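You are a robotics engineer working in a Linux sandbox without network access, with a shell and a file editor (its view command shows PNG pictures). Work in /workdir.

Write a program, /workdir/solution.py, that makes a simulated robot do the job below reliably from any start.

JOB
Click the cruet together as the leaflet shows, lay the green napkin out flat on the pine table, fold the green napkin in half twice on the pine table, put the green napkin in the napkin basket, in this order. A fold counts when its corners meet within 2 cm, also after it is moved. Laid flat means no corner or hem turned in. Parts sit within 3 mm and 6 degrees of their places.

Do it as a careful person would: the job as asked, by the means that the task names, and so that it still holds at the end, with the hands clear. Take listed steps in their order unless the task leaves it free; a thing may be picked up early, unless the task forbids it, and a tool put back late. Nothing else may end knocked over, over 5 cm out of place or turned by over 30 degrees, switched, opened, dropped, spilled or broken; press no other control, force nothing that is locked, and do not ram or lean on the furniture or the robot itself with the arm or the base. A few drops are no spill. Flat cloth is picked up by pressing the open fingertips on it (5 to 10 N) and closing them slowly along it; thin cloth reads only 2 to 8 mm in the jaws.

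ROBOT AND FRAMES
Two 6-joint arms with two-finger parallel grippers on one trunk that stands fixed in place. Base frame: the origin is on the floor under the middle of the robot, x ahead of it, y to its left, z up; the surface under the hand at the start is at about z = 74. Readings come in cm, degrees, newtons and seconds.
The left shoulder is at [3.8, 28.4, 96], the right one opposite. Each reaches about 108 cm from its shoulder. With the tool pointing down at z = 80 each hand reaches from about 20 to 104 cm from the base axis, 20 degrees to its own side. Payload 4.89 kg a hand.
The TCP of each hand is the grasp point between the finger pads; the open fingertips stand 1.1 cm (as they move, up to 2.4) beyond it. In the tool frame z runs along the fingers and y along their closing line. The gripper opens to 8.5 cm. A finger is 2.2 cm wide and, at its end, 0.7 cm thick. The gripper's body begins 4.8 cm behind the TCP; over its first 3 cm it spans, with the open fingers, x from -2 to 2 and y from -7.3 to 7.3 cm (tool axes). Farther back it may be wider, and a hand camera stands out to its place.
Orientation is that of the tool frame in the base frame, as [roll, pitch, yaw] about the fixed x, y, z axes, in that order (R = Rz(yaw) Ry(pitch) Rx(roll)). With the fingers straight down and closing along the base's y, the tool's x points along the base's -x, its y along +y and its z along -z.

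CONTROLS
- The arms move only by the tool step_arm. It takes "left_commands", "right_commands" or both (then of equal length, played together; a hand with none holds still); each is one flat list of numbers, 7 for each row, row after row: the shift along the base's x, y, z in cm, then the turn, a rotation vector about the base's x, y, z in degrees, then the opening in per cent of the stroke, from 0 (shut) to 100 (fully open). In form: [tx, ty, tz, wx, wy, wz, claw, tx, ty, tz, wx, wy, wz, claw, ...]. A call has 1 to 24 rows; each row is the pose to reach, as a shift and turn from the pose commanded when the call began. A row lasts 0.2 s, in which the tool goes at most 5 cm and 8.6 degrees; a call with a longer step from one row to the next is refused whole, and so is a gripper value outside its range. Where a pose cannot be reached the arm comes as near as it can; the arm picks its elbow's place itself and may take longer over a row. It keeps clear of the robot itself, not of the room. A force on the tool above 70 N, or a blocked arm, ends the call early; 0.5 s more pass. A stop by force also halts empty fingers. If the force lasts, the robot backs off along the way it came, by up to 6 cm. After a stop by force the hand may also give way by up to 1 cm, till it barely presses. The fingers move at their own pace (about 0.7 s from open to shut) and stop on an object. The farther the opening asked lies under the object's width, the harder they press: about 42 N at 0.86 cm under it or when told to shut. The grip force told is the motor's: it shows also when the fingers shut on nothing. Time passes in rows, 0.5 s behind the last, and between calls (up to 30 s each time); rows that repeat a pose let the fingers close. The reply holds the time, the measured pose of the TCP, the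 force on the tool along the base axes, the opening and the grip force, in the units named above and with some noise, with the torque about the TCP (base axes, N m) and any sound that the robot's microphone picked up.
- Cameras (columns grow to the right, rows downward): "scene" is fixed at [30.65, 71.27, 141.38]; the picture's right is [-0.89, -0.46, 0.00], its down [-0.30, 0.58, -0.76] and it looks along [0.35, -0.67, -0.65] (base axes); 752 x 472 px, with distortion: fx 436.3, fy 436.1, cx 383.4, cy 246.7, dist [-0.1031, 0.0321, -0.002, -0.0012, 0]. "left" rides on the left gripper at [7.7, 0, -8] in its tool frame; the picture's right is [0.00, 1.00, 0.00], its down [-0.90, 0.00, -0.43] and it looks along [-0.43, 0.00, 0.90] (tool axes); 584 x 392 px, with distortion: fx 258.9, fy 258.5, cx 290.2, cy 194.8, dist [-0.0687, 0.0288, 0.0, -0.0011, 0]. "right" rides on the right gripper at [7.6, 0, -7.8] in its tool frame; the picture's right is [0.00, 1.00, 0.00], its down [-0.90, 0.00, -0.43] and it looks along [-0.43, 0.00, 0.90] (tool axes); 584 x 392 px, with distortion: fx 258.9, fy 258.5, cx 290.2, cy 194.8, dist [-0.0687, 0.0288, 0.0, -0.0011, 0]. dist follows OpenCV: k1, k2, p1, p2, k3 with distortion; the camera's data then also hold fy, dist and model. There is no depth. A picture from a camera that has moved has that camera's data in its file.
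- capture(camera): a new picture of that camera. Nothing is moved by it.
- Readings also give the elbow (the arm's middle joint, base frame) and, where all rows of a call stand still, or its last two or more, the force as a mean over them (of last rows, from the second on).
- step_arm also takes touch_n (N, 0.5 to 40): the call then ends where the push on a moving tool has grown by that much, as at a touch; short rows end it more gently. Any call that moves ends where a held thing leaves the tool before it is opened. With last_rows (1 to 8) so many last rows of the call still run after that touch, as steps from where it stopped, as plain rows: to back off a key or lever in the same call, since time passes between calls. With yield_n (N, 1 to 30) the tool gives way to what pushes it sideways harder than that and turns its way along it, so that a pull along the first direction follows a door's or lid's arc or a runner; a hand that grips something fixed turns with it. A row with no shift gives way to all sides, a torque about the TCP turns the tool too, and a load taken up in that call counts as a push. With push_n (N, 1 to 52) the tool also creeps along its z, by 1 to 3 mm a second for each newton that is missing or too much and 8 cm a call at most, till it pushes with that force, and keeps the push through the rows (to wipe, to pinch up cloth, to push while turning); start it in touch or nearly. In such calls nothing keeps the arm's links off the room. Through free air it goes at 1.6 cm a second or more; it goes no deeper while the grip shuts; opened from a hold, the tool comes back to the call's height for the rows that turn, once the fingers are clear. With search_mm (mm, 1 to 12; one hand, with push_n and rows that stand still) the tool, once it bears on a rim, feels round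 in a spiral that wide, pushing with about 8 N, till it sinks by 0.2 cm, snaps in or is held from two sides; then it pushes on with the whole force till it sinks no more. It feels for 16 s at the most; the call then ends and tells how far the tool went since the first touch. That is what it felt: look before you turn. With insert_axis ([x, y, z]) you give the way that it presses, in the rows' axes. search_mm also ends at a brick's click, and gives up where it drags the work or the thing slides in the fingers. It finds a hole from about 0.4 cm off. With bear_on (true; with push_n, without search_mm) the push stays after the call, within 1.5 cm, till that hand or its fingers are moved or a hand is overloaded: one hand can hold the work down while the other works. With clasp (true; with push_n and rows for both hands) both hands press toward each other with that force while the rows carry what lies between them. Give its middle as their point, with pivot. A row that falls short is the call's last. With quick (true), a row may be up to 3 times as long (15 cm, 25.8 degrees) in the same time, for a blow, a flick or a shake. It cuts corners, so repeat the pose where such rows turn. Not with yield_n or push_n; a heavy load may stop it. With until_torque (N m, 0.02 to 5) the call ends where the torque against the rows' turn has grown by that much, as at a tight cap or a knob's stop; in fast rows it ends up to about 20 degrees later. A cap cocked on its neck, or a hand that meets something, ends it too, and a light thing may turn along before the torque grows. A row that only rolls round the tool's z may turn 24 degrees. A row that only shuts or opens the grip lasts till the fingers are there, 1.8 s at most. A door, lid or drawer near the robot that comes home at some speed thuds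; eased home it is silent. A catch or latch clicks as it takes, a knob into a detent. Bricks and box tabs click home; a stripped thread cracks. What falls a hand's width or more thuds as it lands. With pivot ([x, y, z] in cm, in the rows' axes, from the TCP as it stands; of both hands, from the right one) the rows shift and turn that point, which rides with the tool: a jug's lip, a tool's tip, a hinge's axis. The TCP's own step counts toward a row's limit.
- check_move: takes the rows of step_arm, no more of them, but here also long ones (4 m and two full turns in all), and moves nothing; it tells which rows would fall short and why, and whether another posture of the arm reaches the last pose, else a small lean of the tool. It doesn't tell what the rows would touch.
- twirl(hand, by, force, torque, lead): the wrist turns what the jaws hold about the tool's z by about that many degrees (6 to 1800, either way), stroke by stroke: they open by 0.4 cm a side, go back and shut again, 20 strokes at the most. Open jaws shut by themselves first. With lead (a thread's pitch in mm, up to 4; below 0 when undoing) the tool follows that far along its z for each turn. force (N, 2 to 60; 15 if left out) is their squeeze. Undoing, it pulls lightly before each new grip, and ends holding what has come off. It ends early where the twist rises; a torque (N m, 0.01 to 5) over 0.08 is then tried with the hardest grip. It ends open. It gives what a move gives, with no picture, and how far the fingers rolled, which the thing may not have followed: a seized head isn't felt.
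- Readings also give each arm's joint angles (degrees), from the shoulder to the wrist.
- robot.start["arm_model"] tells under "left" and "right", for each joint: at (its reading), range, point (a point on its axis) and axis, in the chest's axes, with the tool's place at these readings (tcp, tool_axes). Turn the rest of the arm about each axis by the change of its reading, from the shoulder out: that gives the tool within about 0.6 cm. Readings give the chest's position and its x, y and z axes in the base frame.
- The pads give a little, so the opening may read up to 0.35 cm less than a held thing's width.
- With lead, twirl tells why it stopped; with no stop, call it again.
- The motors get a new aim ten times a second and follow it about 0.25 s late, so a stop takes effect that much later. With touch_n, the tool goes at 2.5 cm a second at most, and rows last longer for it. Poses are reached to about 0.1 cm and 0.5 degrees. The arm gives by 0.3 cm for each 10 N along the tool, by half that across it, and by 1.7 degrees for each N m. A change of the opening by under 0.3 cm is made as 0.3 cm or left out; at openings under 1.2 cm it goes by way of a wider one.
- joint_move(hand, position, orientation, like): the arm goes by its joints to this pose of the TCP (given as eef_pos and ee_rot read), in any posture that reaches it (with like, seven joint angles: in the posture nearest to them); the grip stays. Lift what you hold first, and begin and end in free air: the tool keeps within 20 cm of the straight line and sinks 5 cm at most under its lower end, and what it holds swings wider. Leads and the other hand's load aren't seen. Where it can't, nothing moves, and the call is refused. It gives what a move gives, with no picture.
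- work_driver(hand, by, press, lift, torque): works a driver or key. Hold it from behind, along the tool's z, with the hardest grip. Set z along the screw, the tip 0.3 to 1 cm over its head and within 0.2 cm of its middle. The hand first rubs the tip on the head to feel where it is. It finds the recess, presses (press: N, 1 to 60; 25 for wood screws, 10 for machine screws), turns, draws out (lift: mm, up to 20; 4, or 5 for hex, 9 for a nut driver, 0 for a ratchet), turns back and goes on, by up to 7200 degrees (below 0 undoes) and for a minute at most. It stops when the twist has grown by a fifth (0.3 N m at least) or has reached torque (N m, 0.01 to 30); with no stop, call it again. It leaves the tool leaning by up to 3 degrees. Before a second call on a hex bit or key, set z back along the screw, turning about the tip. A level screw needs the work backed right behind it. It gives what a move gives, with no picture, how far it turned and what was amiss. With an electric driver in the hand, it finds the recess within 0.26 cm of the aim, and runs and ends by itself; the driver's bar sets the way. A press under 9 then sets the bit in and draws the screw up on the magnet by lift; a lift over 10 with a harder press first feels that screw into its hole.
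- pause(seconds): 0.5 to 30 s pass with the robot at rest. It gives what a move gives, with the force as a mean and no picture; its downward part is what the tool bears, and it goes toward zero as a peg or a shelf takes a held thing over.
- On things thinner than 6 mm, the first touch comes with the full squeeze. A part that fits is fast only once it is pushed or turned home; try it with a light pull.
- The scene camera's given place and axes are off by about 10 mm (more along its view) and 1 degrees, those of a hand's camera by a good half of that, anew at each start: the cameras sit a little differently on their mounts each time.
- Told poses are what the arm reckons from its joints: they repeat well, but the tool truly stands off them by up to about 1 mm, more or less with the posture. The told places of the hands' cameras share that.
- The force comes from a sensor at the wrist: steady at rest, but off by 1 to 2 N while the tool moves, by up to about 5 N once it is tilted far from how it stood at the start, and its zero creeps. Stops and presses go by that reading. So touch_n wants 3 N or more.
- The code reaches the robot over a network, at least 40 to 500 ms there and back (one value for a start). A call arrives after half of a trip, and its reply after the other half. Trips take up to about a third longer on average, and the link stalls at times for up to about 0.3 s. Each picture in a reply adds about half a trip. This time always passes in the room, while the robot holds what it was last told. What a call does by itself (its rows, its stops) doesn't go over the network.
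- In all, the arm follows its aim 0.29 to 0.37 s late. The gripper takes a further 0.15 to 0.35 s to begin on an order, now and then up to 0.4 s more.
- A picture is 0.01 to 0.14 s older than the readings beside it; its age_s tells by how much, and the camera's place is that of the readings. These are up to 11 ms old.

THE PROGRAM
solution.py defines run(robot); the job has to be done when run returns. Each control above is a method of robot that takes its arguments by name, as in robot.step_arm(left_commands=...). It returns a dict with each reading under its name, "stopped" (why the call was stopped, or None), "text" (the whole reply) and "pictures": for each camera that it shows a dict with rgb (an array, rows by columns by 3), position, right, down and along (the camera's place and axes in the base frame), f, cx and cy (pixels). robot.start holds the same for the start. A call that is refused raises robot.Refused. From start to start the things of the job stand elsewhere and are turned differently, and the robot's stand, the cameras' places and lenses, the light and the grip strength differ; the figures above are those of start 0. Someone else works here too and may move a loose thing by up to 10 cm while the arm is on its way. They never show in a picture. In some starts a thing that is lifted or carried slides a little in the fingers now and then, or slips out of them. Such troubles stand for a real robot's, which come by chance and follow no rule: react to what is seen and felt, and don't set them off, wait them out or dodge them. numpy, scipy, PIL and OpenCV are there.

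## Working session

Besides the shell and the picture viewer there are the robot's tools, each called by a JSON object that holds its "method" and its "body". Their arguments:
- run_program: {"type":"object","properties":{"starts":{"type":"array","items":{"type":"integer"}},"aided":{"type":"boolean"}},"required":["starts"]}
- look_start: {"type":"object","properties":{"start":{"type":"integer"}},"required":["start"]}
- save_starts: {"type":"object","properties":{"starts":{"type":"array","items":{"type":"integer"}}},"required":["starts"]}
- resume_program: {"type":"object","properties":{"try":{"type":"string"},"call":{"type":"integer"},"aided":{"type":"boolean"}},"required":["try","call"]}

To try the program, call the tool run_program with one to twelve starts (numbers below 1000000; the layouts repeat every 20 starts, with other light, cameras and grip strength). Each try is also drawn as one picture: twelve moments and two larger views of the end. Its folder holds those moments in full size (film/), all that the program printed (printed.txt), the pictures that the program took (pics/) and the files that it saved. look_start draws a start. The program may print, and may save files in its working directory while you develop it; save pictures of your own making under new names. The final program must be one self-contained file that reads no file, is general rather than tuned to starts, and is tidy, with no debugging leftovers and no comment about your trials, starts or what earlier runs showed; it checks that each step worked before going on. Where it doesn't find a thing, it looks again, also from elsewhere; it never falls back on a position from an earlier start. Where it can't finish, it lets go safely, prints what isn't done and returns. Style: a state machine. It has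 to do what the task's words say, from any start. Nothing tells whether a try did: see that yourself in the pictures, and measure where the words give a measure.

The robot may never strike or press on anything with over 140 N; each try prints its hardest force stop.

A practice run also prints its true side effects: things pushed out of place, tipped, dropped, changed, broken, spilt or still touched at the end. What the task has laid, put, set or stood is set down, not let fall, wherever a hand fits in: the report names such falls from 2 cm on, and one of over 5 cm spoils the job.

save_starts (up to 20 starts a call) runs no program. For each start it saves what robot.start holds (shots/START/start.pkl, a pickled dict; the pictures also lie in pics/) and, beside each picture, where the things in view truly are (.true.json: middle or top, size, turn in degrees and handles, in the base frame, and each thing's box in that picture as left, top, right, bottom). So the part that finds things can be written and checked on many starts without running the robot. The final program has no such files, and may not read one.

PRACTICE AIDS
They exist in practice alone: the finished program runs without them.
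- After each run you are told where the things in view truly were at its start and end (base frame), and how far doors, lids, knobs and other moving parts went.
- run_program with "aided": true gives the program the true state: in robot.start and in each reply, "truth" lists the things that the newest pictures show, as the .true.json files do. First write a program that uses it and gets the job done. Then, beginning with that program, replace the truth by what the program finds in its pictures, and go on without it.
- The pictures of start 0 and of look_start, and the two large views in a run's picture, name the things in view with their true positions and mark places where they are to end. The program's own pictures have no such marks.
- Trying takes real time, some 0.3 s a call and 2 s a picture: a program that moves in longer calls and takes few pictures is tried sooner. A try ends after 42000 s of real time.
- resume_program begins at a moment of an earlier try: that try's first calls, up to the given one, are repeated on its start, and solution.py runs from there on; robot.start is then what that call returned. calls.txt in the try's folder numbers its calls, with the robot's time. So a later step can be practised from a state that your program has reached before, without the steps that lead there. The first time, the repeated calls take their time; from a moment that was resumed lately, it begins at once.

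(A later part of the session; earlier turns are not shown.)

```bash
cd /workdir && cat src/70_napkin.py
```

```text
# ---------------------------------------------------------------- spreading and folding the napkin

FLAT = 29.3  # the napkin's side as it lies
OVERHANG = 1.7


class Napkin:
    """Works on the napkin in the lane between the basket and the tray."""

    def __init__(self, rig, edge, basket, tray):
        self.rig, self.hands = rig, Hands(rig)
        self.edge, self.basket, self.tray = edge, basket, tray
        self.chance = np.random.default_rng(0)
        self.play, self.slipped = np.zeros(2), False
        NAP[:] = [self]  # DEV

    def lane(self, depth):
        """The middle of the lane, so far from the table's edge."""
        left = min(post[0][1] for post in self.basket.posts())
        right = max(post[0][1] for post in self.tray.posts())
        return np.array([self.edge + depth, max((left + right) / 2, left - 22)])

    def room(self, pose, opening):
        return clearance(pose.pos, yaw_of(pose.rot), opening, self.basket.posts() + self.tray.posts())

    def see(self, target=None, z=TABLE + 0.2, beyond=0.0):
        """Look at the napkin with both hands, from further places where a part of it is hidden."""
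        rig, views = self.rig, []
        target = self.lane(23) if target is None else target
        for shift, spread, distance in ((7, 12, 46), (-2, 20, 46), (12, 9, 48)):
            rig.travel({h: within_reach(h, camera_pose(at(target + [shift, spread * SIDE[h]], TABLE), distance, 0, 3))
                        ._replace(opening=WIDE) for h in HANDS})
            views += [rig.look(h) for h in HANDS]
            patch = green_patch(views, Sheet(target, 50, 0.4), self.edge)
            if len(patch):
                self.outline = Outline(views, patch.mean(0), self.edge, z, beyond)
                if self.outline.whole:
                    self.basket, self.tray = (find_box(views, box, self.edge, box.centre, 12) or box
                                              for box in (self.basket, self.tray))
                    report(self)  # DEV
                    return self.outline
        raise Trouble('the napkin is not to be found')

    def see_folded(self):
        return self.see(self.track(15), TABLE + 0.4, 5.0)

    def in_lane(self):
        points = self.outline.points
        return self.basket.gap(points).min() > -0.5 and self.tray.gap(points).min() > -0.5

    # -- laying flat

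    def hem_grips(self):
        """Pinches at both ends of the longest stretch of hem in view, at true corners if there are any,
        and whether the napkin is to be laid away from the robot (1) or toward it (-1)."""
        outline = self.outline
        count, step = len(outline.points), outline.STEP
        corner = outline.cornerness()
        ends = sorted({*np.flatnonzero(corner), *range(0, count, 6)})
        hem, bends = (np.cumsum(np.tile(values, 2)) for values in (outline.hemlike * step, corner))
        luck = self.chance.uniform(0, 2, count)
        choices = []
        for i, j in product(ends, ends):
            last = i + (j - i) % count
            chord, arc = norm(outline.points[i] - outline.points[j]), (last - i) * step
            if chord > 17 and arc < 36:
                score = 0.5 * (hem[last] - hem[i]) + 0.5 * chord - 1.5 * max(arc - SIZE, 0) + luck[i] + luck[j]
                score -= max(arc - 24, 0) * (1 - min(corner[i], corner[j]))
                score += 8 * (corner[i] + corner[j]) - 12 * (bends[last - 14] - bends[i + 14])
                choices += [(score + 1.5 * sense, sense, i, j) for sense in (1, -1)]
        for score, sense, i, j in sorted(choices, reverse=True)[:300]:
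            # The cloth has to trail on the side of the pinches on which it lies, or its hem doubles back.
            pinches = self.hem_pinches([outline.grip_at(j, -1), outline.grip_at(i, 1)][::sense])
            if pinches:
                log('GRIPS', score, corner[i], corner[j], [(p.point - self.lane(0)).round(1).tolist() + [round(p.yaw)] for p in pinches.values()])  # DEV
                return pinches, sense
        return None

    def hem_pinches(self, grips):
        """The pinches for the left and right hand's grips (place and way along the hem), or None if they don't fit."""
        line = grips[0][0] - grips[1][0]
        turn = wrap(bearing(line) - 90)
        twists = [wrap(bearing(-SIDE[h] * way) - bearing(line)) for h, (_, way) in zip(HANDS, grips)]
        if abs(turn) > 105 or norm(line) < 13.4 or max(np.abs(twists)) > 70:
            return None
        pinches = {h: Pinch(np.maximum(point, [self.edge + 1.4 + 2 * abs(way[0]), -np.inf]), turn + twist,
                            still=way * np.clip((norm(line) - 14.5) / 4, 0, 1))
                   for h, (point, way), twist in zip(HANDS, grips, twists)}
        poses = pinch_poses(pinches, TABLE).values()
        fits = all(self.room(pose, pose.opening) > 0.3 and -pose.rot[2, 2] > np.cos(np.radians(25)) for pose in poses)
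        return pinches if fits and hand_gap(*poses) > 0.3 else None

    def stations(self, *places):
        """Stations for the held line across the lane, given by their distance from the table's edge and their height."""
        return [(self.lane(depth), height, 90) for depth, height in places]

    def lay_out(self, pinches, sense):
        """Hang the napkin from its hem and draw it over the table's edge or along the table, which smooths it."""
        hands = self.hands
        log('LAY', 0, 'B' if sense > 0 else 'E', (3.3, 4.6), 1)  # DEV
        if not (hands.come_over(pinches) and hands.take(pinches)):
            return
        if sense > 0:
            hang, draw = ((-3, 33), (-3, 15)), ((22, 15), (29, 4), (35, 1))
        else:
            hang, draw = ((41, 33), (42, 30)), ((40, 25), (27, 11), (14, 3), (3.5, 1))
        rise = [(hands.centre, 4, hands.angle), ((hands.centre + self.lane(18)) / 2, 24, hands.angle), (self.lane(18), 33, 90)]
        if (hands.lead(rise, speed=18) and hands.stretch(SIZE - 3)
                and hands.lead(self.stations(*hang), speed=16, hold=2) and hands.lead(self.stations(*draw), speed=12)):
            report(self, 'held')  # DEV
            hands.unpinch()
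        else:
            self.trail()

    def trail(self):
        """Lay down in the lane whatever the hands still hold."""
        rig, hands = self.rig, self.hands
        held, self.slipped = hands.holding(), True
        log('TRAIL', held)  # DEV
        free = [h for h in hands.hands if h not in held]
        if free:
            rig.move({h: [Pose(rig.pos(h) + [0, 5 * SIDE[h], 5], None, 3.0)] for h in free})
            rig.park(*free)
        if held:
            hands.find_line()
            angle = 90 if hands.half else hands.angle
            hands.lead([(hands.centre, max(hands.height, 30), hands.angle), (self.lane(11), 32, angle)], speed=18)
            if hands.holding():
                hands.lead([(self.lane(12), 24, angle), (self.lane(30), 3, angle), (self.lane(35), 1, angle)], speed=14)
            hands.let_go(held, 3.0)

    def shake_out(self):
        """Lift the napkin by its top layer so that its folds fall open, and lay it in the lane."""
        outline = self.outline
        places = outline.sheet.xy[::6, ::6][outline.depth[::6, ::6] > min(3, 0.7 * outline.depth.max())]
        places = places[(np.abs(self.basket.gap(places)) > 5) & (np.abs(self.tray.gap(places)) > 3.5)
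                        & (places[:, 0] > self.edge + 2)]
        if not len(places):
            raise Trouble('the napkin lies where no hand can pinch it')
        point = places[self.chance.integers(len(places))]
        floor = TABLE + 0.5 * (self.basket.gap(point) < 0 or self.tray.gap(point) < 0)
        pinches = {self.nearer_hand(point): Pinch(point, 0.0)}
        if self.hands.come_over(pinches, floor + 5) and self.hands.take(pinches, 6, floor):
            self.trail()

    def nearer_hand(self, point):
        return 'left' if point[1] > 0 else 'right'

    def smooth(self, corner):
        """Hold the napkin down in its middle and stroke it from there out over one of its corners."""
        rig, hands, square = self.rig, self.hands, self.outline.fit((SIZE, SIZE))
        way = unit(square[corner] - square.mean(0))
        stroker, holder = HANDS if way[1] > 0 else HANDS[::-1]
        places = {stroker: square[corner] - 8 * way, holder: square.mean(0) - 3 * way}
        tips = {h: Pinch(place, 0.0, 0.0) for h, place in places.items()}
        end = reaching(stroker, at(square[corner] + way, TABLE + 0.45), 0.0, level=True)
        if self.room(end, 0.0) < 0.3 or not hands.come_over(tips):
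            return
        rig.move(through(pinch_poses(tips, TABLE + 0.9)), speed=5, hold=1)
        rig.go(holder, hold=5, push_n=8)
        rig.shift(stroker, -0.45 * UP, speed=2.5, touch_n=8)
        rig.move({stroker: [end]}, speed=2.5, touch_n=10)
        hands.rise(HANDS)

    # -- folding

    def centred(self, pinches, way):
        """The pinches, each set by its own hand's camera halfway between the napkin's hems along `way`;
        None if the napkin is no longer there."""
        middle, along, better = np.mean([p.point for p in pinches.values()], 0), np.arange(-20, 20, 0.05), {}
        for h, p in pinches.items():
            outline = Outline([self.rig.look(h)], p.point, self.edge)
            starts = p.point + np.arange(0.5, 3.6, 0.25)[:, None] * unit(middle - p.point)
            covered = outline.sheet.read(outline.mask, starts[:, None] + along[:, None] * way) > 0.5
            near, far = np.median(along[covered.argmax(1)]), np.median(along[::-1][covered[:, ::-1].argmax(1)])
            log('SIGHT', h, near, far, far - near, (near + far) / 2, p.point + (near + far) / 2 * way - self.lane(0))  # DEV
            if abs(far - near - FLAT) > 2.5 or abs(near + far) > 4:
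                return None
            better[h] = p._replace(point=p.point + (near + far) / 2 * way)
        return better

    def track(self, depth):
        """Where in the lane both hands can work at the table's edge: as nearly straight ahead as the basket allows."""
        return np.array([self.edge + depth, min(self.lane(0)[1] + 11.5, -1.0)])

    def fold_once(self):
        """Lift the napkin by its middle line and lay the hanging halves down together, the crease to the left."""
        hands, corners = self.hands, self.outline.fit()
        middles = sorted((self.outline.nearest((corners[k] + corners[k - 1]) / 2) for k in range(4)), key=lambda p: -p[1])
        ends = middles[0], middles[-1]
        line = unit(ends[0] - ends[1])
        pinches = {h: Pinch(end - 1.5 * SIDE[h] * line, bearing(line) - 180, 5.2) for h, end in zip(HANDS, ends)}
        pinches = hands.come_over(pinches, TABLE + 9) and self.centred(pinches, across(line))
        if not (pinches and hands.take(pinches)):
            return
        report(self, 'gathered')  # DEV

        # Drawing the crease low over the table evens out the two layers; then one end goes out over the edge.
        stations = [(self.track(FLAT / 2 + inside) + aside * LEFT, height, 180) for inside, aside, height in
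                    ((1, -18, 17), (1, -18, 14), (1, -4, 1.8), (1, -1, 0.5), (1, 1.5, 0.5), (-OVERHANG, 5, 0.6))]
        if not (hands.lead([(hands.centre, 17, hands.angle), stations[0]], speed=12, hold=2)
                and hands.lead(stations[1:3], -15 * LEFT, speed=10) and hands.lead(stations[3:], -15 * LEFT, speed=5)):
            return self.trail()
        self.slipped = False
        report(self, 'laid')  # DEV
        hands.let_go(HANDS, onward=1.5 * LEFT)
        report(self, 'released')  # DEV

    def end_pinches(self, right, left, shift=0.0):
        """Pinches that close along the lane, just inside the corners of one end of the folded napkin."""
        return {h: Pinch(corner + 1.4 * unit(other - corner) + shift * AHEAD, -90.0 * SIDE[h], 0.0)
                for h, corner, other in zip(HANDS, (left, right), (right, left))}

    def overhang(self):
        """How far the folded napkin stands out over the table's edge where the left and the right hand take it."""
        right, _, _, left = self.outline.fit()
        x, y = self.outline.points.T
        near = x < min(right[0], left[0]) + 6
        return self.edge - np.array([np.median(x[near][np.argsort(np.abs(y[near] - place))[:9]])
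                                     for place in (left[1] - 2.2, right[1] + 2.2)])

    def push_to_edge(self):
        """Push the twice folded napkin out over the table's edge; what a push falls short is added to the next."""
        _, right, left, _ = self.outline.fit()
        steps = OVERHANG + 0.3 - self.overhang() + self.play
        self.hands.push(self.end_pinches(right, left, 2.2), {h: -step * AHEAD for h, step in zip(HANDS, steps)})
        self.see_folded()
        self.play += np.clip(OVERHANG + 0.3 - self.overhang(), -0.6, 0.6)

    def take_end(self, thickness):
        right, _, _, left = self.outline.fit()
        pinches = self.end_pinches(np.array([self.edge, right[1]]), np.array([self.edge, left[1]]))
        return self.hands.take_overhang(pinches, self.overhang().max(), thickness)

    def on_track(self, *places):
        return [(self.track(depth), height, 90) for depth, height in places]

    def lying_end(self):
        """The middle of the strip's end that lies on the table while the other one is held up."""
        points = Outline([self.rig.look(h) for h in HANDS], self.track(8), self.edge, TABLE + 0.3, 3.0).points
        end = points[points[:, 0] < points[:, 0].min() + 5]
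        middle = (end[:, 1].min() + end[:, 1].max()) / 2
        return np.array([np.median(end[np.abs(end[:, 1] - middle) < 5, 0]), middle])

    def fold_again(self):
        if self.take_end(0.4):
            report(self, 'gathered')  # DEV
            self.hands.lead(self.on_track((3, 8)), speed=18)
            self.double_over()

    def double_over(self):
        """Hang the strip from its held end, draw it back on to the table and swing that end over on to the other one."""
        hands, drawn, radius = self.hands, FLAT - 3.8, FLAT / 2 - 2.9
        rise = [(drawn + 0.5 - radius, 0.8) + radius * heading(angle) for angle in (30, 60, 90)]
        if not (hands.lead(self.on_track((8, 24), (3, 31), (-3, 31), (-3, 16)), speed=18, hold=1)
                and hands.lead(self.on_track((15, 14), (drawn - 4, 5), (drawn, 3), *rise), speed=12, hold=1)):
            return self.trail()
        report(self, 'top')  # DEV

        # Where the strip lies askew, it is held askew: the hands have to turn twice as far.
        end = self.lying_end()
        way, flap = unit(self.track(drawn) - end), np.clip(FLAT - 0.6 - norm(self.track(drawn) - end), 2.6, 5.0)
        log('END', end - self.lane(0), flap, bearing(way))  # DEV
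        fall = [(end + (FLAT / 2 - (FLAT / 2 - flap) * np.sin(np.radians(angle))) * way,
                 max(0.8 + radius * np.cos(np.radians(angle)), 1.6), 90 + bearing(way) * (1 + angle / 90))
                for angle in (15, 40, 65, 90)]
        if not hands.lead(fall, -TILT * across(heading(fall[-1][2])), speed=8):
            return self.trail()
        report(self, 'laid')  # DEV
        hands.set_hem_down(-way, flap - 1.3, TABLE)
        self.play = np.array([2.0, 1.4])

    def lies_at_edge(self):
        """Whether a part of the napkin has stayed on the table below the raised hands."""
        sheet = Sheet(self.track(4), 3.0, 0.2)
        tone = mean_tone([self.rig.look(h) for h in HANDS], sheet.points(TABLE + 0.3))
        log('LEFT BEHIND', (blur(greenness(tone), 1.0) > 0.08).mean())  # DEV
        return (blur(greenness(tone), 1.0) > 0.08).mean() > 0.3

    def stow(self):
        """Take the folded napkin by its hems and draw it over the rim into the basket. Returns whether it was laid there."""
        hands = self.hands
        if not self.take_end(0.8):
            return False
        report(self, 'gathered')  # DEV
        if not hands.lead(self.on_track((2, 6), (7, 11), (12.5, 13)), speed=12, hold=1):
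            return self.trail()
        report(self, 'top')  # DEV
        if self.lies_at_edge():
            return self.double_over()
        if not hands.lead(self.on_track((12, 20)) + self.basket_stations((-7, 22)), speed=14, hold=1):
            return self.trail()
        report(self, 'over')  # DEV
        views = [self.rig.look(h) for h in HANDS]
        self.basket = find_box(views, self.basket, self.edge, self.basket.centre, 12) or self.basket
        onward = heading(wrap(self.basket.yaw, 90))
        if not (hands.lead(self.basket_stations((-13, 20), (-13, 14.5)), speed=14, hold=1)
                and hands.lead(self.basket_stations((-9, 10), (-4, 6.5), (1, 4.5), (4, 2.1)), -15 * onward, speed=8)):
            return self.trail()
        report(self, 'laid')  # DEV
        hands.set_hem_down(onward, 2.0, TABLE + 0.5)
        return True

    def basket_stations(self, *places):
        """Stations for the held line across the basket, given by their distance beyond its middle and their height."""
        yaw = wrap(self.basket.yaw, 90)
        return [(self.basket.centre + depth * heading(yaw), height, yaw + 90) for depth, height in places]


def report(n, tag=None):  # DEV
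    if tag and TRUTH: n.rig.note(n.rig.robot.capture(camera='scene')); log('   pic', n.rig.robot._n, 'scene')  # DEV
    if tag in VAR.get('shots', ()): [n.rig.look(h) for h in HANDS]  # DEV
    t = TRUTH.get('green napkin')  # DEV
    if t:  # DEV
        c = np.array(t['own_corners']); d = sorted(round(norm(p - q), 1) for p, q in combinations(c, 2))  # DEV
        log('NAP', tag or 'seen', (c - at(NAP[0].lane(0), TABLE)).round(1), 'top', round(t.get('top_z', 0) - 74, 1), 'open', t.get('lies_open'), 'd', d, 'lane', NAP[0].lane(0))  # DEV
    return True  # DEV
NAP = []  # DEV
VAR = dict(shots=())  # DEV
```

```bash
cd /workdir && cat src/90_main.py src/20_view.py
```

```text
# ---------------------------------------------------------------- the job

class Job:
    """The state machine: each state does one step, checks it and returns the next state."""

    def __init__(self, robot):
        self.rig = Rig(robot)
        self.done = 0
        self.tries = Counter()

    def attempt(self, what, limit):
        self.tries[what] += 1
        if self.tries[what] > limit:
            raise Trouble(f'{what} failed {limit} times')

    def survey(self):
        self.attempt('finding the things', 4)
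        rig, turn = self.rig, self.tries['finding the things'] - 1
        ahead, spread = ((60, 26), (54, 20), (66, 32), (50, 34))[turn]
        rig.travel({h: within_reach(h, camera_pose([ahead, spread * SIDE[h] - 12, TABLE], 46, 0, 25.5 - 5 * turn))
                    ._replace(opening=WIDE) for h in HANDS})
        self.views = {}
        for hand in HANDS:
            rig.wood[hand] = np.zeros(3)
            view = rig.look(hand)
            rig.wood[hand] = wood_tone(view)
            view.tone -= np.float32(rig.wood[hand])
            self.views[hand] = [view]
        views, sheet = [views[0] for views in self.views.values()], Sheet((65, -10), 60, 0.4)
        edge = find_table_edge(views)
        self.patch = [] if edge is None else green_patch(views, sheet, edge + 1)
        return self.calibrate if len(self.patch) * sheet.step ** 2 > 40 else self.survey

    def calibrate(self):
        rig, target = self.rig, at(self.patch.mean(0), TABLE + 1)
        for hand, other in (HANDS, HANDS[::-1]):
            if rig.mount[hand].any():
                self.views[hand][0].remount(rig.mount[hand])
                continue
            rig.park(other)
            for yaw, pitch, distance, aside in ((0, 25, 30, 16), (60, 25, 28, -10), (60, -5, 28, 0),
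                                                (0, 25, 28, -16), (-60, 25, 28, 10), (-60, -5, 28, 0)):
                self.views[hand].append(rig.view(hand, target + aside * down(yaw)[:, 1], distance, yaw, pitch))
            mount = find_mount(self.views[hand])
            if mount is None:
                return self.survey
            rig.mount[hand] = mount
        __import__('pickle').dump((rig.mount, rig.wood), open('cal.pkl', 'wb'))  # DEV
        return self.find_things

    def find_things(self):
        views = [views[0] for views in self.views.values()]
        self.edge = find_table_edge(views)
        if self.edge is None:
            return self.survey
        middle = (self.edge + 25, -10)
        self.basket, tray = (find_box(views, box, self.edge, middle, 55) for box in (BASKET, TRAY))
        stand = find_disc(views, self.edge, middle, 55)
        if self.basket is None or tray is None or stand is None:
            return self.survey
        self.rig.park('left')
        self.cruet = Cruet(self.rig, self.edge, tray, stand)
        self.cruet.see_parts()
        return self.make_room

    def make_room(self):
        """The stand is set up beside the tray, so that the napkin can be spread without touching it."""
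        if self.cruet.stand_is_aside():
            if SKIP: return self.begin_napkin  # DEV
            return self.fetch_part
        self.attempt('moving the stand', 6)
        self.cruet.carry_stand(self.patch)
        return self.make_room

    def fetch_part(self):
        cruet = self.cruet
        self.part = part = PARTS[len(cruet.seated)]
        self.attempt(f'seating the {part.name}', 6)
        if part not in cruet.places:
            cruet.see_parts(wide=self.tries[f'seating the {part.name}'] > 2)
        if part in cruet.places and cruet.pick(part):
            return self.seat_part
        cruet.places.pop(part, None)
        return self.fetch_part

    def seat_part(self):
        cruet, part = self.cruet, self.part
        if not cruet.bring(part):
            cruet.let_go(part)
            return self.fetch_part
        self.snapped, place = cruet.seat(part)
        if part.snaps and not self.snapped:
            self.snapped = cruet.press(part, place)
        return self.check_part

    def check_part(self):
        cruet, part = self.cruet, self.part
        if not cruet.sits(part):
            return self.fetch_part
        if part.snaps and not self.snapped:
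            self.attempt(f'pressing the {part.name} home', 2)
            self.snapped = cruet.press(part, cruet.sockets[part.socket])
            return self.check_part
        cruet.seated.append(part)
        if len(cruet.seated) < len(PARTS):
            return self.fetch_part
        return self.begin_napkin

    def begin_napkin(self):
        self.done = 1
        self.napkin = Napkin(self.rig, self.edge, self.basket, self.cruet.tray)
        self.areas, self.smoothed = [], 0
        self.napkin.see()
        return self.check_flat

    def check_flat(self):
        self.done, napkin = 1, self.napkin
        flaws = napkin.outline.flaws() if napkin.in_lane() else None
        if flaws is None or (flaws and self.smoothed > 2):
            return self.lay_out
        if not flaws:
            self.done = 2
            return self.fold_once
        self.smoothed += 1
        napkin.smooth(flaws[self.smoothed % len(flaws)])
        napkin.see()
        return self.check_flat

    def lay_out(self):
        self.attempt('laying the napkin flat', 20)
        napkin = self.napkin
        self.areas.append(napkin.outline.area / SIZE ** 2)
        stuck = len(self.areas) > 3 and max(self.areas[-3:]) < min(0.65, max(self.areas[:-3]) + 0.03)
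        grips = napkin.hem_grips() if napkin.in_lane() and not stuck else None
        if grips is None:
            return self.shake_out
        napkin.lay_out(*grips)
        self.smoothed = 0
        napkin.see()
        return self.check_flat

    def shake_out(self):
        self.attempt('shaking the napkin out', 8)
        self.done, self.areas = 1, []
        self.napkin.shake_out()
        self.napkin.see()
        return self.check_flat

    def fold_once(self):
        self.attempt('folding the napkin', 8)
        self.napkin.fold_once()
        if not self.napkin.see_folded().is_folded(FLAT, FLAT / 2):
            self.napkin.see()
            return self.check_flat
        self.done, self.handlings = 3, 0
        return self.check_overhang

    def check_overhang(self):
        """All layers of the folded napkin can be taken only where they stand out over the table's edge."""
        napkin = self.napkin
        overhang = napkin.overhang()
        log('OVERHANG', overhang)  # DEV
        self.handlings += 1
        folded = napkin.outline.is_folded(FLAT if self.done == 3 else FLAT / 2, FLAT / 2)
        if napkin.slipped or not folded or overhang.max() > 3.5 or self.handlings > 8:
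            return self.shake_out
        if self.done == 3:
            return self.fold_again if overhang.min() > 1.0 else self.shake_out
        return self.stow if overhang.min() > 1.6 else self.push_to_edge

    def push_to_edge(self):
        self.attempt('pushing the napkin to the edge', 16)
        self.napkin.push_to_edge()
        return self.check_overhang

    def fold_again(self):
        self.attempt('folding the napkin again', 8)
        self.napkin.fold_again()
        if self.napkin.see_folded().is_folded(FLAT / 2, FLAT / 2):
            self.done = 4
        return self.check_overhang

    def stow(self):
        self.attempt('putting the napkin in the basket', 6)
        napkin = self.napkin
        if not napkin.stow():
            napkin.see_folded()
            return self.check_overhang
        outline = napkin.see(napkin.basket.centre + [4, -4], TABLE + 1.0)
        if napkin.basket.gap(outline.points).max() > 0 or not outline.is_folded(FLAT / 2, FLAT / 2):
            return self.shake_out
        self.done = 5
        return None


STEPS = ('click the cruet together', 'lay the napkin flat', 'fold it once', 'fold it again', 'put it in the basket')


SKIP, CAP = 0, 1000  # DEV
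def run(robot):
    job = Job(robot)
    state = job.survey
    try:
        while state:
            log('STATE', state.__name__, job.rig.reply['time'], robot._n)  # DEV
            if job.rig.reply['time'] > CAP and job.done < 2: break  # DEV
            state = state()
    except Exception as trouble:
        log(__import__('traceback').format_exc())  # DEV
        print('Stopped:', trouble)
        job.rig.set_down()
    job.rig.park(*HANDS)
    left = STEPS[job.done:]
    print('Not done: ' + '; '.join(left) if left else 'All done.')
# ---------------------------------------------------------------- cameras

CAMERA_PLACE = np.array([7.7, 0.0, -7.9])
CAMERA_AXIS = np.array([-0.43, 0.0, 0.903])


def camera_pose(target, distance, yaw=0.0, pitch=25.5):
    """The pose at which a hand's camera faces the target; at the default pitch it looks straight down."""
    rot = down(yaw, pitch)
    return Pose(np.asarray(target, float) - rot @ (distance * CAMERA_AXIS + CAMERA_PLACE), rot)


class View:
    """A picture with its camera, corrected by the error of its mount (shift and turn in camera axes)."""

    def __init__(self, picture, mount, wood, opening, holding=False):
        self.rgb = np.ascontiguousarray(picture['rgb'])
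        self.tone = np.log(self.rgb + np.float32(6)) - np.float32(wood)
        self.matrix = np.array([[picture['f'], 0, picture['cx']],
                                [0, picture.get('fy', picture['f']), picture['cy']], [0, 0, 1.0]])
        self.dist = np.array(picture.get('dist', np.zeros(5)), float)
        self.told = np.array(picture['position'], float), np.array([picture[k] for k in ('right', 'down', 'along')]).T
        self.remount(mount)
        self.clear = self._past_fingers(opening, holding)

    def remount(self, mount):
        origin, axes = self.told
        self.origin = origin + axes @ mount[:3]
        self.axes = axes @ Rotation.from_rotvec(mount[3:], degrees=True).as_matrix()

    def project(self, points):
        local = (np.asarray(points, float) - self.origin) @ self.axes
        depth = np.maximum(local[..., 2], 1e-3)
        x, y = np.clip(local[..., 0] / depth, -2, 2), np.clip(local[..., 1] / depth, -2, 2)
        k1, k2, p1, p2, k3 = self.dist
        r = x * x + y * y
        scale = 1 + r * (k1 + r * (k2 + r * k3))
        bent = np.stack([x * scale + 2 * p1 * x * y + p2 * (r + 2 * x * x),
                         y * scale + p1 * (r + 2 * y * y) + 2 * p2 * x * y], -1)
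        return bent * np.diag(self.matrix)[:2] + self.matrix[:2, 2]

    def local_rays(self, pixels):
        flat = cv2.undistortPoints(np.asarray(pixels, float).reshape(-1, 1, 2), self.matrix, self.dist)[:, 0]
        rays = np.column_stack([flat, np.ones(len(flat))])
        return rays / np.linalg.norm(rays, axis=1, keepdims=True)

    def on_plane(self, pixels, z):
        rays = self.local_rays(pixels) @ self.axes.T
        return self.origin + rays * ((z - self.origin[2]) / rays[:, 2])[:, None]

    def _past_fingers(self, opening, holding):
        """The pixels that the hand itself leaves free."""
        to_camera = np.array([[0, 1, 0], [-CAMERA_AXIS[2], 0, CAMERA_AXIS[0]], CAMERA_AXIS])
        end, half = tip(opening), opening / 2
        blocks = [[(2.2, -4.8, -4.5, 4.5), (3.0, -6.0, -4.5, 4.5)]]
        for side in (1, -1):
            inner = -0.3 if holding else half - 0.25
            pad = [(1.35, end + 0.2, inner, half + 1.1), (1.35, end - 4.0, inner, half + 1.8)]
            link = [(1.6, end - 3.0, half - 0.3, half + 2.4), (2.2, -5.0, 0.5, 7.5)]
            blocks += [[(x, z, side * a, side * b) for x, z, a, b in block] for block in (pad, link)]
        clear = np.ones(self.rgb.shape[:2], np.uint8)
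        for block in blocks:
            corners = np.array([(s * x, y, z) for x, z, *ys in block for y in ys for s in (1, -1)])
            pixels = self.project(self.told[0] + (corners - CAMERA_PLACE) @ (self.told[1] @ to_camera).T)
            cv2.fillConvexPoly(clear, cv2.convexHull(np.round(pixels).astype(np.int32)), 0)
        return clear

    def sample(self, points):
        """The tone at points in the room, against that of the table's wood, and whether they are in view."""
        pixels = self.project(points).astype(np.float32)
        grid = pixels.reshape(-1, pixels.shape[-2], 2)
        tone = cv2.remap(self.tone, grid, None, cv2.INTER_LINEAR, borderMode=cv2.BORDER_REPLICATE)
        seen = cv2.remap(self.clear, grid, None, cv2.INTER_NEAREST)
        return tone.reshape(np.shape(points)), seen.reshape(np.shape(points)[:-1]) > 0


class Sheet:
    """A square grid laid over the table: rows run along x, columns along y."""

    def __init__(self, centre, half, step):
        self.step = step
        count = 2 * int(round(half / step)) + 1
        self.corner = np.asarray(centre, float)[:2] - count // 2 * step
        self.xy = self.place(np.indices((count, count)).transpose(1, 2, 0))

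    def place(self, cells):
        return self.corner + np.asarray(cells) * self.step

    def cell(self, xy):
        return (np.asarray(xy) - self.corner) / self.step

    def points(self, z):
        return np.dstack([self.xy, np.broadcast_to(z, self.xy.shape[:2])])

    def read(self, image, xy):
        cells = self.cell(xy)
        return ndimage.map_coordinates(image.astype(np.float32), np.moveaxis(cells, -1, 0), order=1)

    def peak(self, score):
        cell = np.unravel_index(np.argmax(score), score.shape)
        return self.place(cell), float(score[cell])


def blur(image, sigma):
    return cv2.GaussianBlur(np.asarray(image, np.float32), (0, 0), sigma)


def circle(radius, centre=(0.0, 0.0)):
    """An outline: points, and their outward normals."""
    normals = heading(np.linspace(0, 360, 90, endpoint=False)).T
    return np.asarray(centre) + radius * normals, normals


def rectangle(length, width, yaw):
    points, normals = [], []
    for quarter in range(4):
        normal = heading(yaw + 90 * quarter)
        out, along = (width, length) if quarter % 2 else (length, width)
        for offset in np.arange(1.5 - along / 2, along / 2 - 1.4, 0.2):
            points.append(normal * out / 2 + offset * across(normal))
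            normals.append(normal)
    return np.array(points), np.array(normals)


class Edges:
    """The edges that pictures show at one height. With a tint, only those count at which the
    tone changes that way from the outside of an outline to its inside."""

    def __init__(self, views, sheet, z, tint=None, faint=0.2):
        self.sheet, self.order = sheet, 2 if tint is None else 1
        self.field, self.weight = np.zeros(sheet.xy.shape, np.float32), np.zeros(sheet.xy.shape[:2], np.float32)
        for view in views:
            tone, seen = view.sample(sheet.points(z))
            tone = blur(tone if tint is None else tone @ np.float32(tint), max(0.8, 0.05 / sheet.step))
            gx, gy = np.gradient(tone, sheet.step, axis=(0, 1))
            if tint is None:
                power = (gx * gx + gy * gy).mean(2) + faint ** 2
                field = np.dstack([(gx * gx - gy * gy).mean(2) / power, 2 * (gx * gy).mean(2) / power])
            else:
                field = -np.dstack([gx, gy]) / np.sqrt(gx * gx + gy * gy + faint ** 2)[..., None]
            self.field += field * seen[..., None]
            self.weight += seen

    def match(self, *outlines):
        """For each cell, how well the edges follow the outlines placed there, from -1 to 1."""
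        points, normals = (np.vstack(part) for part in zip(*outlines))
        reach = int(np.abs(points).max() / self.sheet.step) + 2
        cells = points / self.sheet.step + reach
        angle = self.order * np.arctan2(normals[:, 1], normals[:, 0])
        low, rest = np.floor(cells).astype(int), cells % 1

        def gather(image, values):
            kernel = np.zeros((2 * reach + 1,) * 2, np.float32)
            for corner in np.ndindex(2, 2):
                np.add.at(kernel, tuple((low + corner).T), values * np.abs(1 - rest - corner).prod(1))
            return cv2.filter2D(image, -1, kernel / len(points), borderType=cv2.BORDER_CONSTANT)

        total = gather(self.field[..., 0], np.cos(angle)) + gather(self.field[..., 1], np.sin(angle))
        return total / np.maximum(gather(self.weight, 1.0) + 0.15, 0.7)
```

```bash
cd /workdir && cat src/30_scene.py src/40_cruet.py
```

```text
# ---------------------------------------------------------------- the table and what stands on it

BRIGHT = (1 / 3, 1 / 3, 1 / 3)
BLUE = (-1.0, 0.0, 1.0)
WOODY = (0.3, 1.5, -0.8)


def wood_tone(view):
    """The colour that the table's wood has in this camera."""
    red, green, blue = view.tone[view.clear > 0].T
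    warm = (red > green) & (green > blue + 0.1) & (green > np.median(green))
    if warm.sum() < 2000:
        raise Trouble('the table is not in view')
    return np.array([np.median(channel[warm]) for channel in (red, green, blue)])


def find_mount(views):
    """The error of a camera's mount, from points that its pictures have in common."""
    sift = cv2.SIFT_create(nfeatures=1500, contrastThreshold=0.015)
    found = []
    for view in views:
        view.remount(np.zeros(6))
        grey = cv2.cvtColor(view.rgb, cv2.COLOR_RGB2GRAY)
        grey = np.clip(grey * (230 / np.percentile(grey, 95)), 0, 255).astype(np.uint8)
        keys, looks = sift.detectAndCompute(grey, view.clear)
        if len(keys) > 10:
            found.append((view, view.local_rays([key.pt for key in keys]), looks))

    def miss(a, rays_a, b, rays_b):
        """By how many pixels two rays miss each other, and the height at which they pass."""
        rays_a, rays_b = rays_a @ a.axes.T, rays_b @ b.axes.T
        normal = np.cross(rays_a, rays_b)
        sine = np.linalg.norm(normal, axis=1)
        depth = (np.cross(b.origin - a.origin, rays_b) * normal).sum(1) / sine ** 2
        gap = normal @ (b.origin - a.origin) / sine
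        return gap * a.matrix[0, 0] / np.maximum(depth, 10), a.origin[2] + depth * rays_a[:, 2]

    ties = []
    for (a, rays_a, looks_a), (b, rays_b, looks_b) in combinations(found, 2):
        pairs = [(m.queryIdx, m.trainIdx) for m, rival in cv2.BFMatcher().knnMatch(looks_a, looks_b, k=2)
                 if m.distance < 0.8 * rival.distance]
        i, j = np.array(pairs, int).reshape(-1, 2).T
        gap, height = miss(a, rays_a[i], b, rays_b[j])
        sound = (np.abs(gap) < 25) & (height > TABLE - 6) & (height < TABLE + 16)
        ties.append((a, rays_a[i[sound]], b, rays_b[j[sound]]))

    def misses(mount):
        for view in views:
            view.remount(mount)
        return np.concatenate([miss(*tie)[0] for tie in ties] + [mount / 2])

    mount = np.zeros(6)
    for scale in (4.0, 1.5, 0.5):
        mount = least_squares(misses, mount, loss='cauchy', f_scale=scale).x
    agreeing = (np.abs(misses(mount)) < 1).sum()
    log('mount', mount, agreeing)  # DEV
    return mount if agreeing > 150 else None


def find_table_edge(views):
    """The x of the table's front edge."""
    sheet = Sheet((45.0, -10.0), 35.0, 0.125)
    edges = Edges(views, sheet, TABLE, WOODY, faint=1.0)
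    strength = ndimage.gaussian_filter1d(-edges.field[..., 0].sum(1) / (edges.weight.sum(1) + 80), 1.5)
    row = int(np.argmax(strength))
    log('edge', sheet.place([row, 0])[0], strength[row])  # DEV
    return float(sheet.place([row, 0])[0]) if strength[row] > 0.17 else None


class Box(namedtuple('Box', 'length width top hue centre yaw', defaults=(None, None))):
    """A rectangular rim; hue tells whether its floor is bluer (1) or redder (-1) than the table."""

    def gap(self, xy):
        """How far points lie outside the rim; inside it, below 0."""
        axis = heading(self.yaw)
        out = np.abs((np.asarray(xy) - self.centre) @ np.array([axis, across(axis)]).T) - [self.length / 2, self.width / 2]
        return np.linalg.norm(np.maximum(out, 0), axis=-1) + np.minimum(out.max(-1), 0)

    def posts(self):
        return [(self.centre + point, 0.3, self.top) for point in rectangle(self.length, self.width, self.yaw)[0][::4]]


BASKET = Box(21.6, 21.6, TABLE + 4.0, -1)
TRAY = Box(24.0, 14.0, TABLE + 1.2, 1)


def in_reach(xy, edge, depth=42):
    """Whether places lie on the part of the table where the work is done."""
    return (xy[..., 0] > edge + 0.5) & (xy[..., 0] < edge + depth)


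def find_box(views, box, edge, near, within):
    """Where the box stands on the table, or None."""
    def best(centre, half, step, yaws):
        sheet = Sheet(centre, half + norm([box.length, box.width]) / 2, step)
        rim = Edges(views, sheet, box.top, BLUE if box.hue > 0 else None, faint=0.12)
        tone, size = mean_tone(views, sheet.points(box.top)), int(0.8 * box.width / step)
        blueness = colour(tone)[..., 1]
        floor = np.minimum(cv2.blur(box.hue * np.minimum(blueness, 2 - 3 * blueness), (size, size)), 0.15)
        floor -= cv2.blur(np.float32(greenness(tone) > 0.08), (size, size))
        allowed = (np.abs(sheet.xy - centre).max(-1) <= half) & in_reach(sheet.xy, edge)
        floor = np.where(allowed, 1.5 * floor, -9)
        return max((sheet.peak(floor + rim.match(rectangle(box.length, box.width, yaw))) + (yaw,) for yaw in yaws),
                   key=lambda found: found[1])

    turn = 45 if box.length == box.width else 90
    centre, _, yaw = best(np.asarray(near), within, 0.5, np.arange(-turn, turn, 4))
    centre, score, yaw = best(centre, 1.0, 0.15, yaw + np.arange(-3, 3.1, 1))
    log('box', box.width, centre, yaw, score)  # DEV
    return box._replace(centre=centre, yaw=float(yaw)) if score > 0.6 else None


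def mean_tone(views, points):
    tones, seen = zip(*(view.sample(points) for view in views))
    seen = np.array(seen, np.float32)[..., None]
    return (np.array(tones) * seen).sum(0) / np.maximum(seen.sum(0), 1e-3)


def colour(tone):
    """Lightness, blueness and redness."""
    return np.stack([tone.mean(-1), tone[..., 2] - tone[..., 0], tone[..., 0] - tone[..., 1]], -1)


# ---------------------------------------------------------------- seeing the cruet

# face: radius and height of the circle that a part shows from above; hues: the range of its colour;
# hold: how high over its foot the fingertips take it; rest and rim: the heights of its seat.
Part = namedtuple('Part', 'name width height face hues hold socket rest rim snaps')
WHITE = ((-0.25, 0.2, -0.4), (1.2, 0.8, 0.03))
BLACK = ((-3.0, -0.05, -0.4), (-0.4, 0.9, 0.12))
PICKS = ((-2.0, -1.0, 0.05), (-0.35, -0.05, 0.8))
BROWN = ((-1.0, -0.6, 0.08), (-0.1, 0.0, 0.45))
PLATE, RING, TUBE = TABLE + 1.2, TABLE + 2.3, TABLE + 3.0
SALT = Part('salt pot', 3.0, 5.0, (1.32, 4.35), WHITE, 2.6, 'white', PLATE, RING, False)
PEPPER = Part('pepper pot', 3.0, 5.0, (1.32, 4.35), BLACK, 2.6, 'black', PLATE, RING, False)
WHITE_TOP = Part('white top', 3.5, 1.4, (1.73, 1.25), WHITE, 0.3, 'white', PLATE + 4.1, PLATE + 5, True)
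BLACK_TOP = Part('black top', 3.5, 1.4, (1.73, 1.25), BLACK, 0.3, 'black', PLATE + 4.1, PLATE + 5, True)
HOLDER = Part('pick holder', 3.0, 5.5, (1.37, 4.35), PICKS, 2.4, 'red', PLATE, RING, False)
HANDLE = Part('handle', 2.2, 12.0, (1.08, 11.5), BROWN, 9.6, 'centre', PLATE, TUBE, True)
PARTS = (SALT, PEPPER, WHITE_TOP, BLACK_TOP, HOLDER, HANDLE)
STAND_RADIUS, SOCKET_CIRCLE = 5.8, 3.6


def find_part(views, part, foot, near, within, allowed=None):
    """Where an upright part stands with its foot at that height, and how well it matches there."""
    radius, height = part.face
    step = 0.04 if within < 2 else 0.12
    sheet = Sheet(near, within + radius + 0.5, step)
    score = Edges(views, sheet, foot + height, faint=0.7 if within < 2 else 0.25).match(circle(radius))
    low, high = np.array(part.hues)
    misfits = []
    for view in views:
        tone, seen = view.sample(sheet.points(foot + height))
        hues = blur(colour(tone), 0.4 * radius / step)
        misfits.append(np.where(seen, (np.maximum(low - hues, 0) + np.maximum(hues - high, 0)).sum(-1), np.nan))
    misfits = np.sort(np.array(misfits), axis=0)
    counted = np.isfinite(misfits).sum(0)
    misfit = np.take_along_axis(misfits, (np.maximum(counted, 1)[None] - 1) // 2, 0)[0]
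    score = score - 2 * np.nan_to_num(misfit, nan=1.0)
    inside = np.linalg.norm(sheet.xy - near, axis=-1) <= within
    return sheet.peak(np.where(inside & (allowed(sheet.xy) if allowed else True), score, -9))


def find_disc(views, edge, near, within):
    """The stand's blue disc, or None."""
    sheet = Sheet(near, within + STAND_RADIUS + 1, 0.2)
    score = Edges(views, sheet, PLATE - 0.2, BLUE, faint=0.4).match(circle(STAND_RADIUS))
    centre, score = sheet.peak(score * in_reach(sheet.xy, edge))
    log('disc', centre, score)  # DEV
    return centre if score > 0.4 else None


def find_sockets(views, centre, filled):
    """The middle of the stand and its sockets by colour. filled: the part that each one shows on top."""
    sheet = Sheet(centre, STAND_RADIUS + 1.5, 0.04)
    disc = Edges(views, sheet, PLATE - 0.2, BLUE, faint=1.5).match(circle(STAND_RADIUS))
    tube = -Edges(views, sheet, TUBE - 0.1, BRIGHT, faint=1.5).match(circle(0.48))
    walls = Edges(views, sheet, RING - 0.1, BRIGHT, faint=1.5)
    faces = [Edges(views, sheet, part.rest + part.face[1], faint=0.7).match(circle(part.face[0]))
             for name, part in filled.items() if name != 'centre']
    ring = np.max([walls.match(circle(1.9)) - walls.match(circle(1.57))] * (len(faces) < 3) + faces, axis=0)
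    centres = Sheet(centre, 0.5, 0.04).xy.reshape(-1, 1, 2)
    angles = np.arange(0, 120, 0.5)
    score = sheet.read(2 * disc + tube, centres) + sum(
        sheet.read(ring, centres + SOCKET_CIRCLE * heading(angles + turn).T) for turn in (0, 120, 240))
    i, j = np.unravel_index(np.argmax(score), score.shape)
    centre = centres[i, 0]
    places = [centre + SOCKET_CIRCLE * heading(angles[j] + turn) for turn in (0, 120, 240)]

    def likeness(name, place):
        part = filled.get(name)
        radius, z = (0.8 * part.face[0], part.rest + part.face[1]) if part else (0.7, PLATE)
        samples = [view.sample(np.column_stack([circle(radius, place)[0], np.full(90, z)])) for view in views]
        hues = [colour(tone[seen]) for tone, seen in samples if seen.any()]
        if not hues:
            return 0.0
        light, _, red = np.percentile(np.vstack(hues), [[25], [50], [75]], axis=0)[:, 0].diagonal()
        return {'red': 3 * red, 'white': light - red, 'black': -light - red}[name]

    names = ('red', 'white', 'black')
    table = [[likeness(name, place) for place in places] for name in names]
    order = max(permutations(range(3)), key=lambda order: sum(row[k] for row, k in zip(table, order)))
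    log('sockets', centre, angles[j], score[i, j], order, np.array(table))  # DEV
    return {'centre': centre, **{name: places[k] for name, k in zip(names, order)}}


# ---------------------------------------------------------------- putting the cruet together

class Cruet:
    """Finds the stand and the parts and seats them with the right hand."""

    HAND = 'right'

    def __init__(self, rig, edge, tray, stand):
        self.rig, self.edge, self.tray = rig, edge, tray
        self.sockets = {'centre': stand}
        self.seated = []
        self.places = {}
        self.held = None

    def filled(self):
        return {part.socket: part for part in self.seated}

    def foot(self, place):
        return TABLE + 0.4 * bool(self.tray.gap(place) < 0)

    def posts(self, but=None):
        """All that stands in the hand's way."""
        loose = [(place, part.width / 2, self.foot(place) + part.height)
                 for part, place in self.places.items() if part is not but]
        seated = [(self.sockets[part.socket], part.width / 2, part.rest + part.height)
                  for part in self.seated if but is None or part.socket != but.socket or self.held is None]
        return loose + seated + self.tray.posts()

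    def roomy_yaw(self, pos, opening, posts):
        return max(range(-90, 91, 10), key=lambda yaw: min(clearance(pos, yaw, opening, posts), 1.5) - abs(yaw) / 250)

    def see_stand(self):
        """Measure the stand from two sides; returns the pictures."""
        for distance in (24, 24, 40, 46):
            near = self.sockets['centre']
            views = [self.rig.view(self.HAND, at(near, RING), distance + 4 * (HANDLE in self.seated), yaw, pitch)
                     for yaw, pitch in ((0, 22), (-30, -8))]
            centre = find_disc(views, self.edge, near, distance - 8)
            if centre is not None:
                self.sockets = find_sockets(views, centre, self.filled())
                if norm(centre - near) < 4 and distance < 30:
                    return views
                return self.see_stand() if distance > 30 else views
        raise Trouble('the cruet stand is not to be found')

    def see_parts(self, wide=False):
        """Find the loose parts that stand upright on or around the tray."""
        near = self.tray.centre
        views = [self.rig.view(self.HAND, at(near, TABLE + 2), 42 if wide else 32, yaw, pitch)
                 for yaw, pitch in (((30, 25), (-30, 10), (0, -5)) if wide else ((0, 20), (45, -5), (-45, -5)))]
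        self.tray = find_box(views, TRAY, self.edge, near, 14) or self.tray
        stand = find_disc(views, self.edge, self.sockets['centre'], 12)
        stand = self.sockets['centre'] if stand is None else stand

        def allowed(xy):
            return (np.linalg.norm(xy - stand, axis=-1) > STAND_RADIUS + 0.8) & in_reach(xy, self.edge)

        self.places = {}
        for part in PARTS:
            if part not in self.seated:
                place, score = find_part(views, part, TABLE + 0.3, near, 32 if wide else 22, allowed)
                log('part', part.name, place, score)  # DEV
                if score > 0.5:
                    self.places[part] = place

    def stand_route(self, obstacles):
        """A way for the stand over bare table to the tray's right, where it leaves room for the napkin."""
        start, tray = self.sockets['centre'], self.tray
        right = tray.centre[1] - np.abs(rectangle(tray.length, tray.width, tray.yaw)[0][:, 1]).max()
        routes = []
        for depth, sway, spare in product(np.arange(18, 30, 2), (0, 3, 6, -3), (10.5, 13, 16)):
            goal = np.array([max(tray.centre[0] + 2, self.edge + 14), right - spare])
            back = tray.centre[0] + depth
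            route = np.array([start, (back, start[1] + sway), (back, goal[1]), goal])
            track = np.vstack([np.linspace(a, b, 14) for a, b in zip(route, route[1:])])[2:]
            gap = min(tray.gap(track).min(), cKDTree(obstacles).query(track)[0].min()) - STAND_RADIUS
            routes.append((min(gap, 3.5) - 0.05 * (depth + abs(sway) + spare), route, track))
        return max(routes, key=lambda entry: entry[0])[1:]

    def stand_is_aside(self):
        return self.sockets['centre'][1] < self.tray.centre[1] - 10

    def carry_stand(self, obstacles):
        """Take the stand by the inner walls of two sockets and carry it just over the table."""
        rig, hand, posts = self.rig, self.HAND, self.posts()
        self.see_stand()
        centre = self.sockets['centre']
        route, track = self.stand_route(np.vstack([obstacles, *self.places.values()]))
        height = PLATE + 0.2 + tip(4.5)
        grips = []
        for a, b in combinations(('red', 'white', 'black'), 2):
            offset = (self.sockets[a] + self.sockets[b]) / 2 - centre
            yaw = yaw_closing(self.sockets[a] - self.sockets[b])
            gap = min(clearance(at(point + offset, height), yaw, 5.4, posts) for point in track[::2])
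            grips.append((min(gap, 2) - abs(yaw) / 100, offset, yaw))
        _, offset, yaw = max(grips, key=lambda grip: grip[0])
        rig.travel({hand: Pose(at(centre + offset, height + 7), down(yaw), WIDE)})
        now = find_disc([rig.look(hand)], self.edge, centre, 3)
        if now is None or norm(now - centre) > 0.45:
            return
        rig.go_exactly(hand, at(centre + offset, height + 2), opening=5.4)
        if not rig.go(hand, at(centre + offset, height), touch_n=4) or rig.pos(hand)[2] < height + 0.3:
            rig.go(hand, opening=0.0, hold=2)
            if 3.3 < rig.width(hand) < 4.7:
                rig.go(hand, at(centre + offset, height + 0.6), speed=3)
                rig.move({hand: [Pose(at(point + offset, height + 0.6)) for point in route[1:]]}, speed=14)
                self.sockets['centre'] = rig.pos(hand)[:2] - offset
                if rig.width(hand) > 3:
                    rig.go(hand, at(rig.aim[hand].pos, height - 0.1), touch_n=5)
            if rig.width(hand) > 3:
                rig.go(hand, opening=5.4, hold=1)
        rig.shift(hand, 6 * UP)
        self.see_stand()

    def pick(self, part):
        """Take the part; False if it is not where it was seen or does not stay in the fingers."""
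        rig, hand = self.rig, self.HAND
        place, opening = self.places[part], part.width + 1.4
        foot, posts = self.foot(place), self.posts(part)
        height = foot + part.hold + tip(part.width)
        yaw = self.roomy_yaw(at(place, height), opening, posts)
        hover = next(z for z in np.arange(foot + part.height + 6, TABLE + 30)
                     if clearance(at(place, z), yaw, WIDE, posts) > 1)
        rig.travel({hand: Pose(at(place, hover), down(yaw), WIDE)})
        view = rig.look(hand)
        place, score = find_part([view], part, foot, find_part([view], part, foot, place, 2.0)[0], 0.5)
        log('hover', part.name, place, score)  # DEV
        if score < 0.3 or norm(place - self.places[part]) > 1.2:
            return False
        rig.go(hand, opening=opening)
        rig.go_exactly(hand, at(place, foot + part.height + 0.5 + tip(opening)))
        if rig.go(hand, at(place, height), touch_n=4):
            rig.shift(hand, 6 * UP)
            return False
        rig.go(hand, opening=0.0, hold=2)
        self.held = part
        if not self.holds():
            self.let_go(part)
            return False
        del self.places[part]
        return True

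    def holds(self):
        return abs(self.rig.width(self.HAND) - self.held.width) < 0.45

    def let_go(self, part):
        self.rig.go(self.HAND, opening=part.width + 0.9, hold=1)
        self.rig.shift(self.HAND, (part.height - part.hold + 1) * UP, speed=10)
        self.held = None

    def bring(self, part):
        """Carry the part to just over its seat, looking once more whether the stand is still there."""
        rig, hand = self.rig, self.HAND
        reach = part.hold + tip(part.width)
        for _ in range(4):
            seat, posts = self.sockets[part.socket], self.posts(part)
            yaw = self.roomy_yaw(at(seat, part.rest + reach), part.width + 0.9, posts)
            start = rig.aim[hand]
            spot = seat - 4 * down(yaw)[:2, 0]
            way = list(zip(np.linspace(start.pos[:2], spot, 12), np.linspace(yaw_of(start.rot), yaw, 12))) + [(seat, yaw)]
            places, radius, top = (np.array(column) for column in zip(*posts))
            under = cKDTree([xy for xy, _ in way]).query(places)[0] < radius + part.width / 2 + 1.2
            low = max([*top[under], TUBE, part.rim]) + 0.9 + reach
            height = next(z for z in np.arange(max(low, start.pos[2]), TABLE + 40, 0.5)
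                          if all(clearance(at(xy, z), turn, part.width, posts) > 0.9 for xy, turn in way))
            rig.go(hand, at(start.pos, height), speed=10)
            if self.holds():
                rig.go(hand, at(spot, height), down(yaw), speed=14, hold=1)
            if not self.holds():
                return False
            view = rig.look(hand)
            centre = find_disc([view], self.edge, self.sockets['centre'], 14)
            if centre is None or norm(centre - self.sockets['centre']) < 0.5:
                rig.go(hand, at(seat, height), speed=10)
                rig.go_exactly(hand, at(seat, part.rim + 0.5 + reach), speed=8)
                return self.holds()
            self.follow_stand(centre, height)
        return False

    def follow_stand(self, centre, height):
        """Measure a stand that has been moved, with the part still in the hand."""
        rig, hand, views = self.rig, self.HAND, []
        for yaw in (30, -30):
            rig.travel({hand: Pose(at(centre - 6 * down(yaw)[:2, 0], height + 4), down(yaw))}, above=height + 8)
            views.append(rig.look(hand))
        better = find_disc(views, self.edge, centre, 3)
        self.sockets = find_sockets(views, centre if better is None else better, self.filled())

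    def seat(self, part):
        """Lower the part into its seat and press it home. Returns whether it was heard to snap in."""
        rig, hand = self.rig, self.HAND
        reach = part.hold + tip(part.width)
        bottom = at(rig.aim[hand].pos, part.rest + reach - 1.0)
        heard = ''
        for options in (dict(pos=bottom, speed=1.5, touch_n=5),) * 3 + (dict(hold=5, push_n=14, search_mm=6),):
            rig.go(hand, **options)
            heard += rig.heard
            if rig.pos(hand)[2] - reach < part.rest + 0.5 or rig.force(hand)[2] > 12:
                break
        if 'snap' not in heard:
            rig.go(hand, hold=5, push_n=17 if part.snaps else 10)
            heard += rig.heard
        place = rig.pos(hand)[:2]
        rig.shift(hand, 0.25 * UP)
        self.let_go(part)
        return 'snap' in heard, place

    def press(self, part, place):
        """Press on the part with the fingertips until it snaps in."""
        rig, hand = self.rig, self.HAND
        top = part.rest + part.height + tip(0)
        rig.travel({hand: Pose(at(place, top + 1.5), None, 0.0)}, hold=4)
        rig.go(hand, at(place, top - 0.5), speed=1.5, touch_n=5)
        snapped = 'snap' in rig.heard
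        for force in (28, 40, 52):
            if not snapped and rig.pos(hand)[2] < top + 0.55:
                rig.go(hand, hold=7, push_n=force)
                snapped = 'snap' in rig.heard
        rig.shift(hand, 4 * UP, speed=10)
        return snapped

    def sits(self, part):
        """Whether the part is seen upright in its seat."""
        self.seated.append(part)
        views = self.see_stand()
        self.seated.pop()
        seat = self.sockets[part.socket]
        place, score = find_part(views, part, part.rest, seat, 0.8)
        log('sits', part.name, place - seat, score)  # DEV
        return score > 0.3 and norm(place - seat) < 0.35
```

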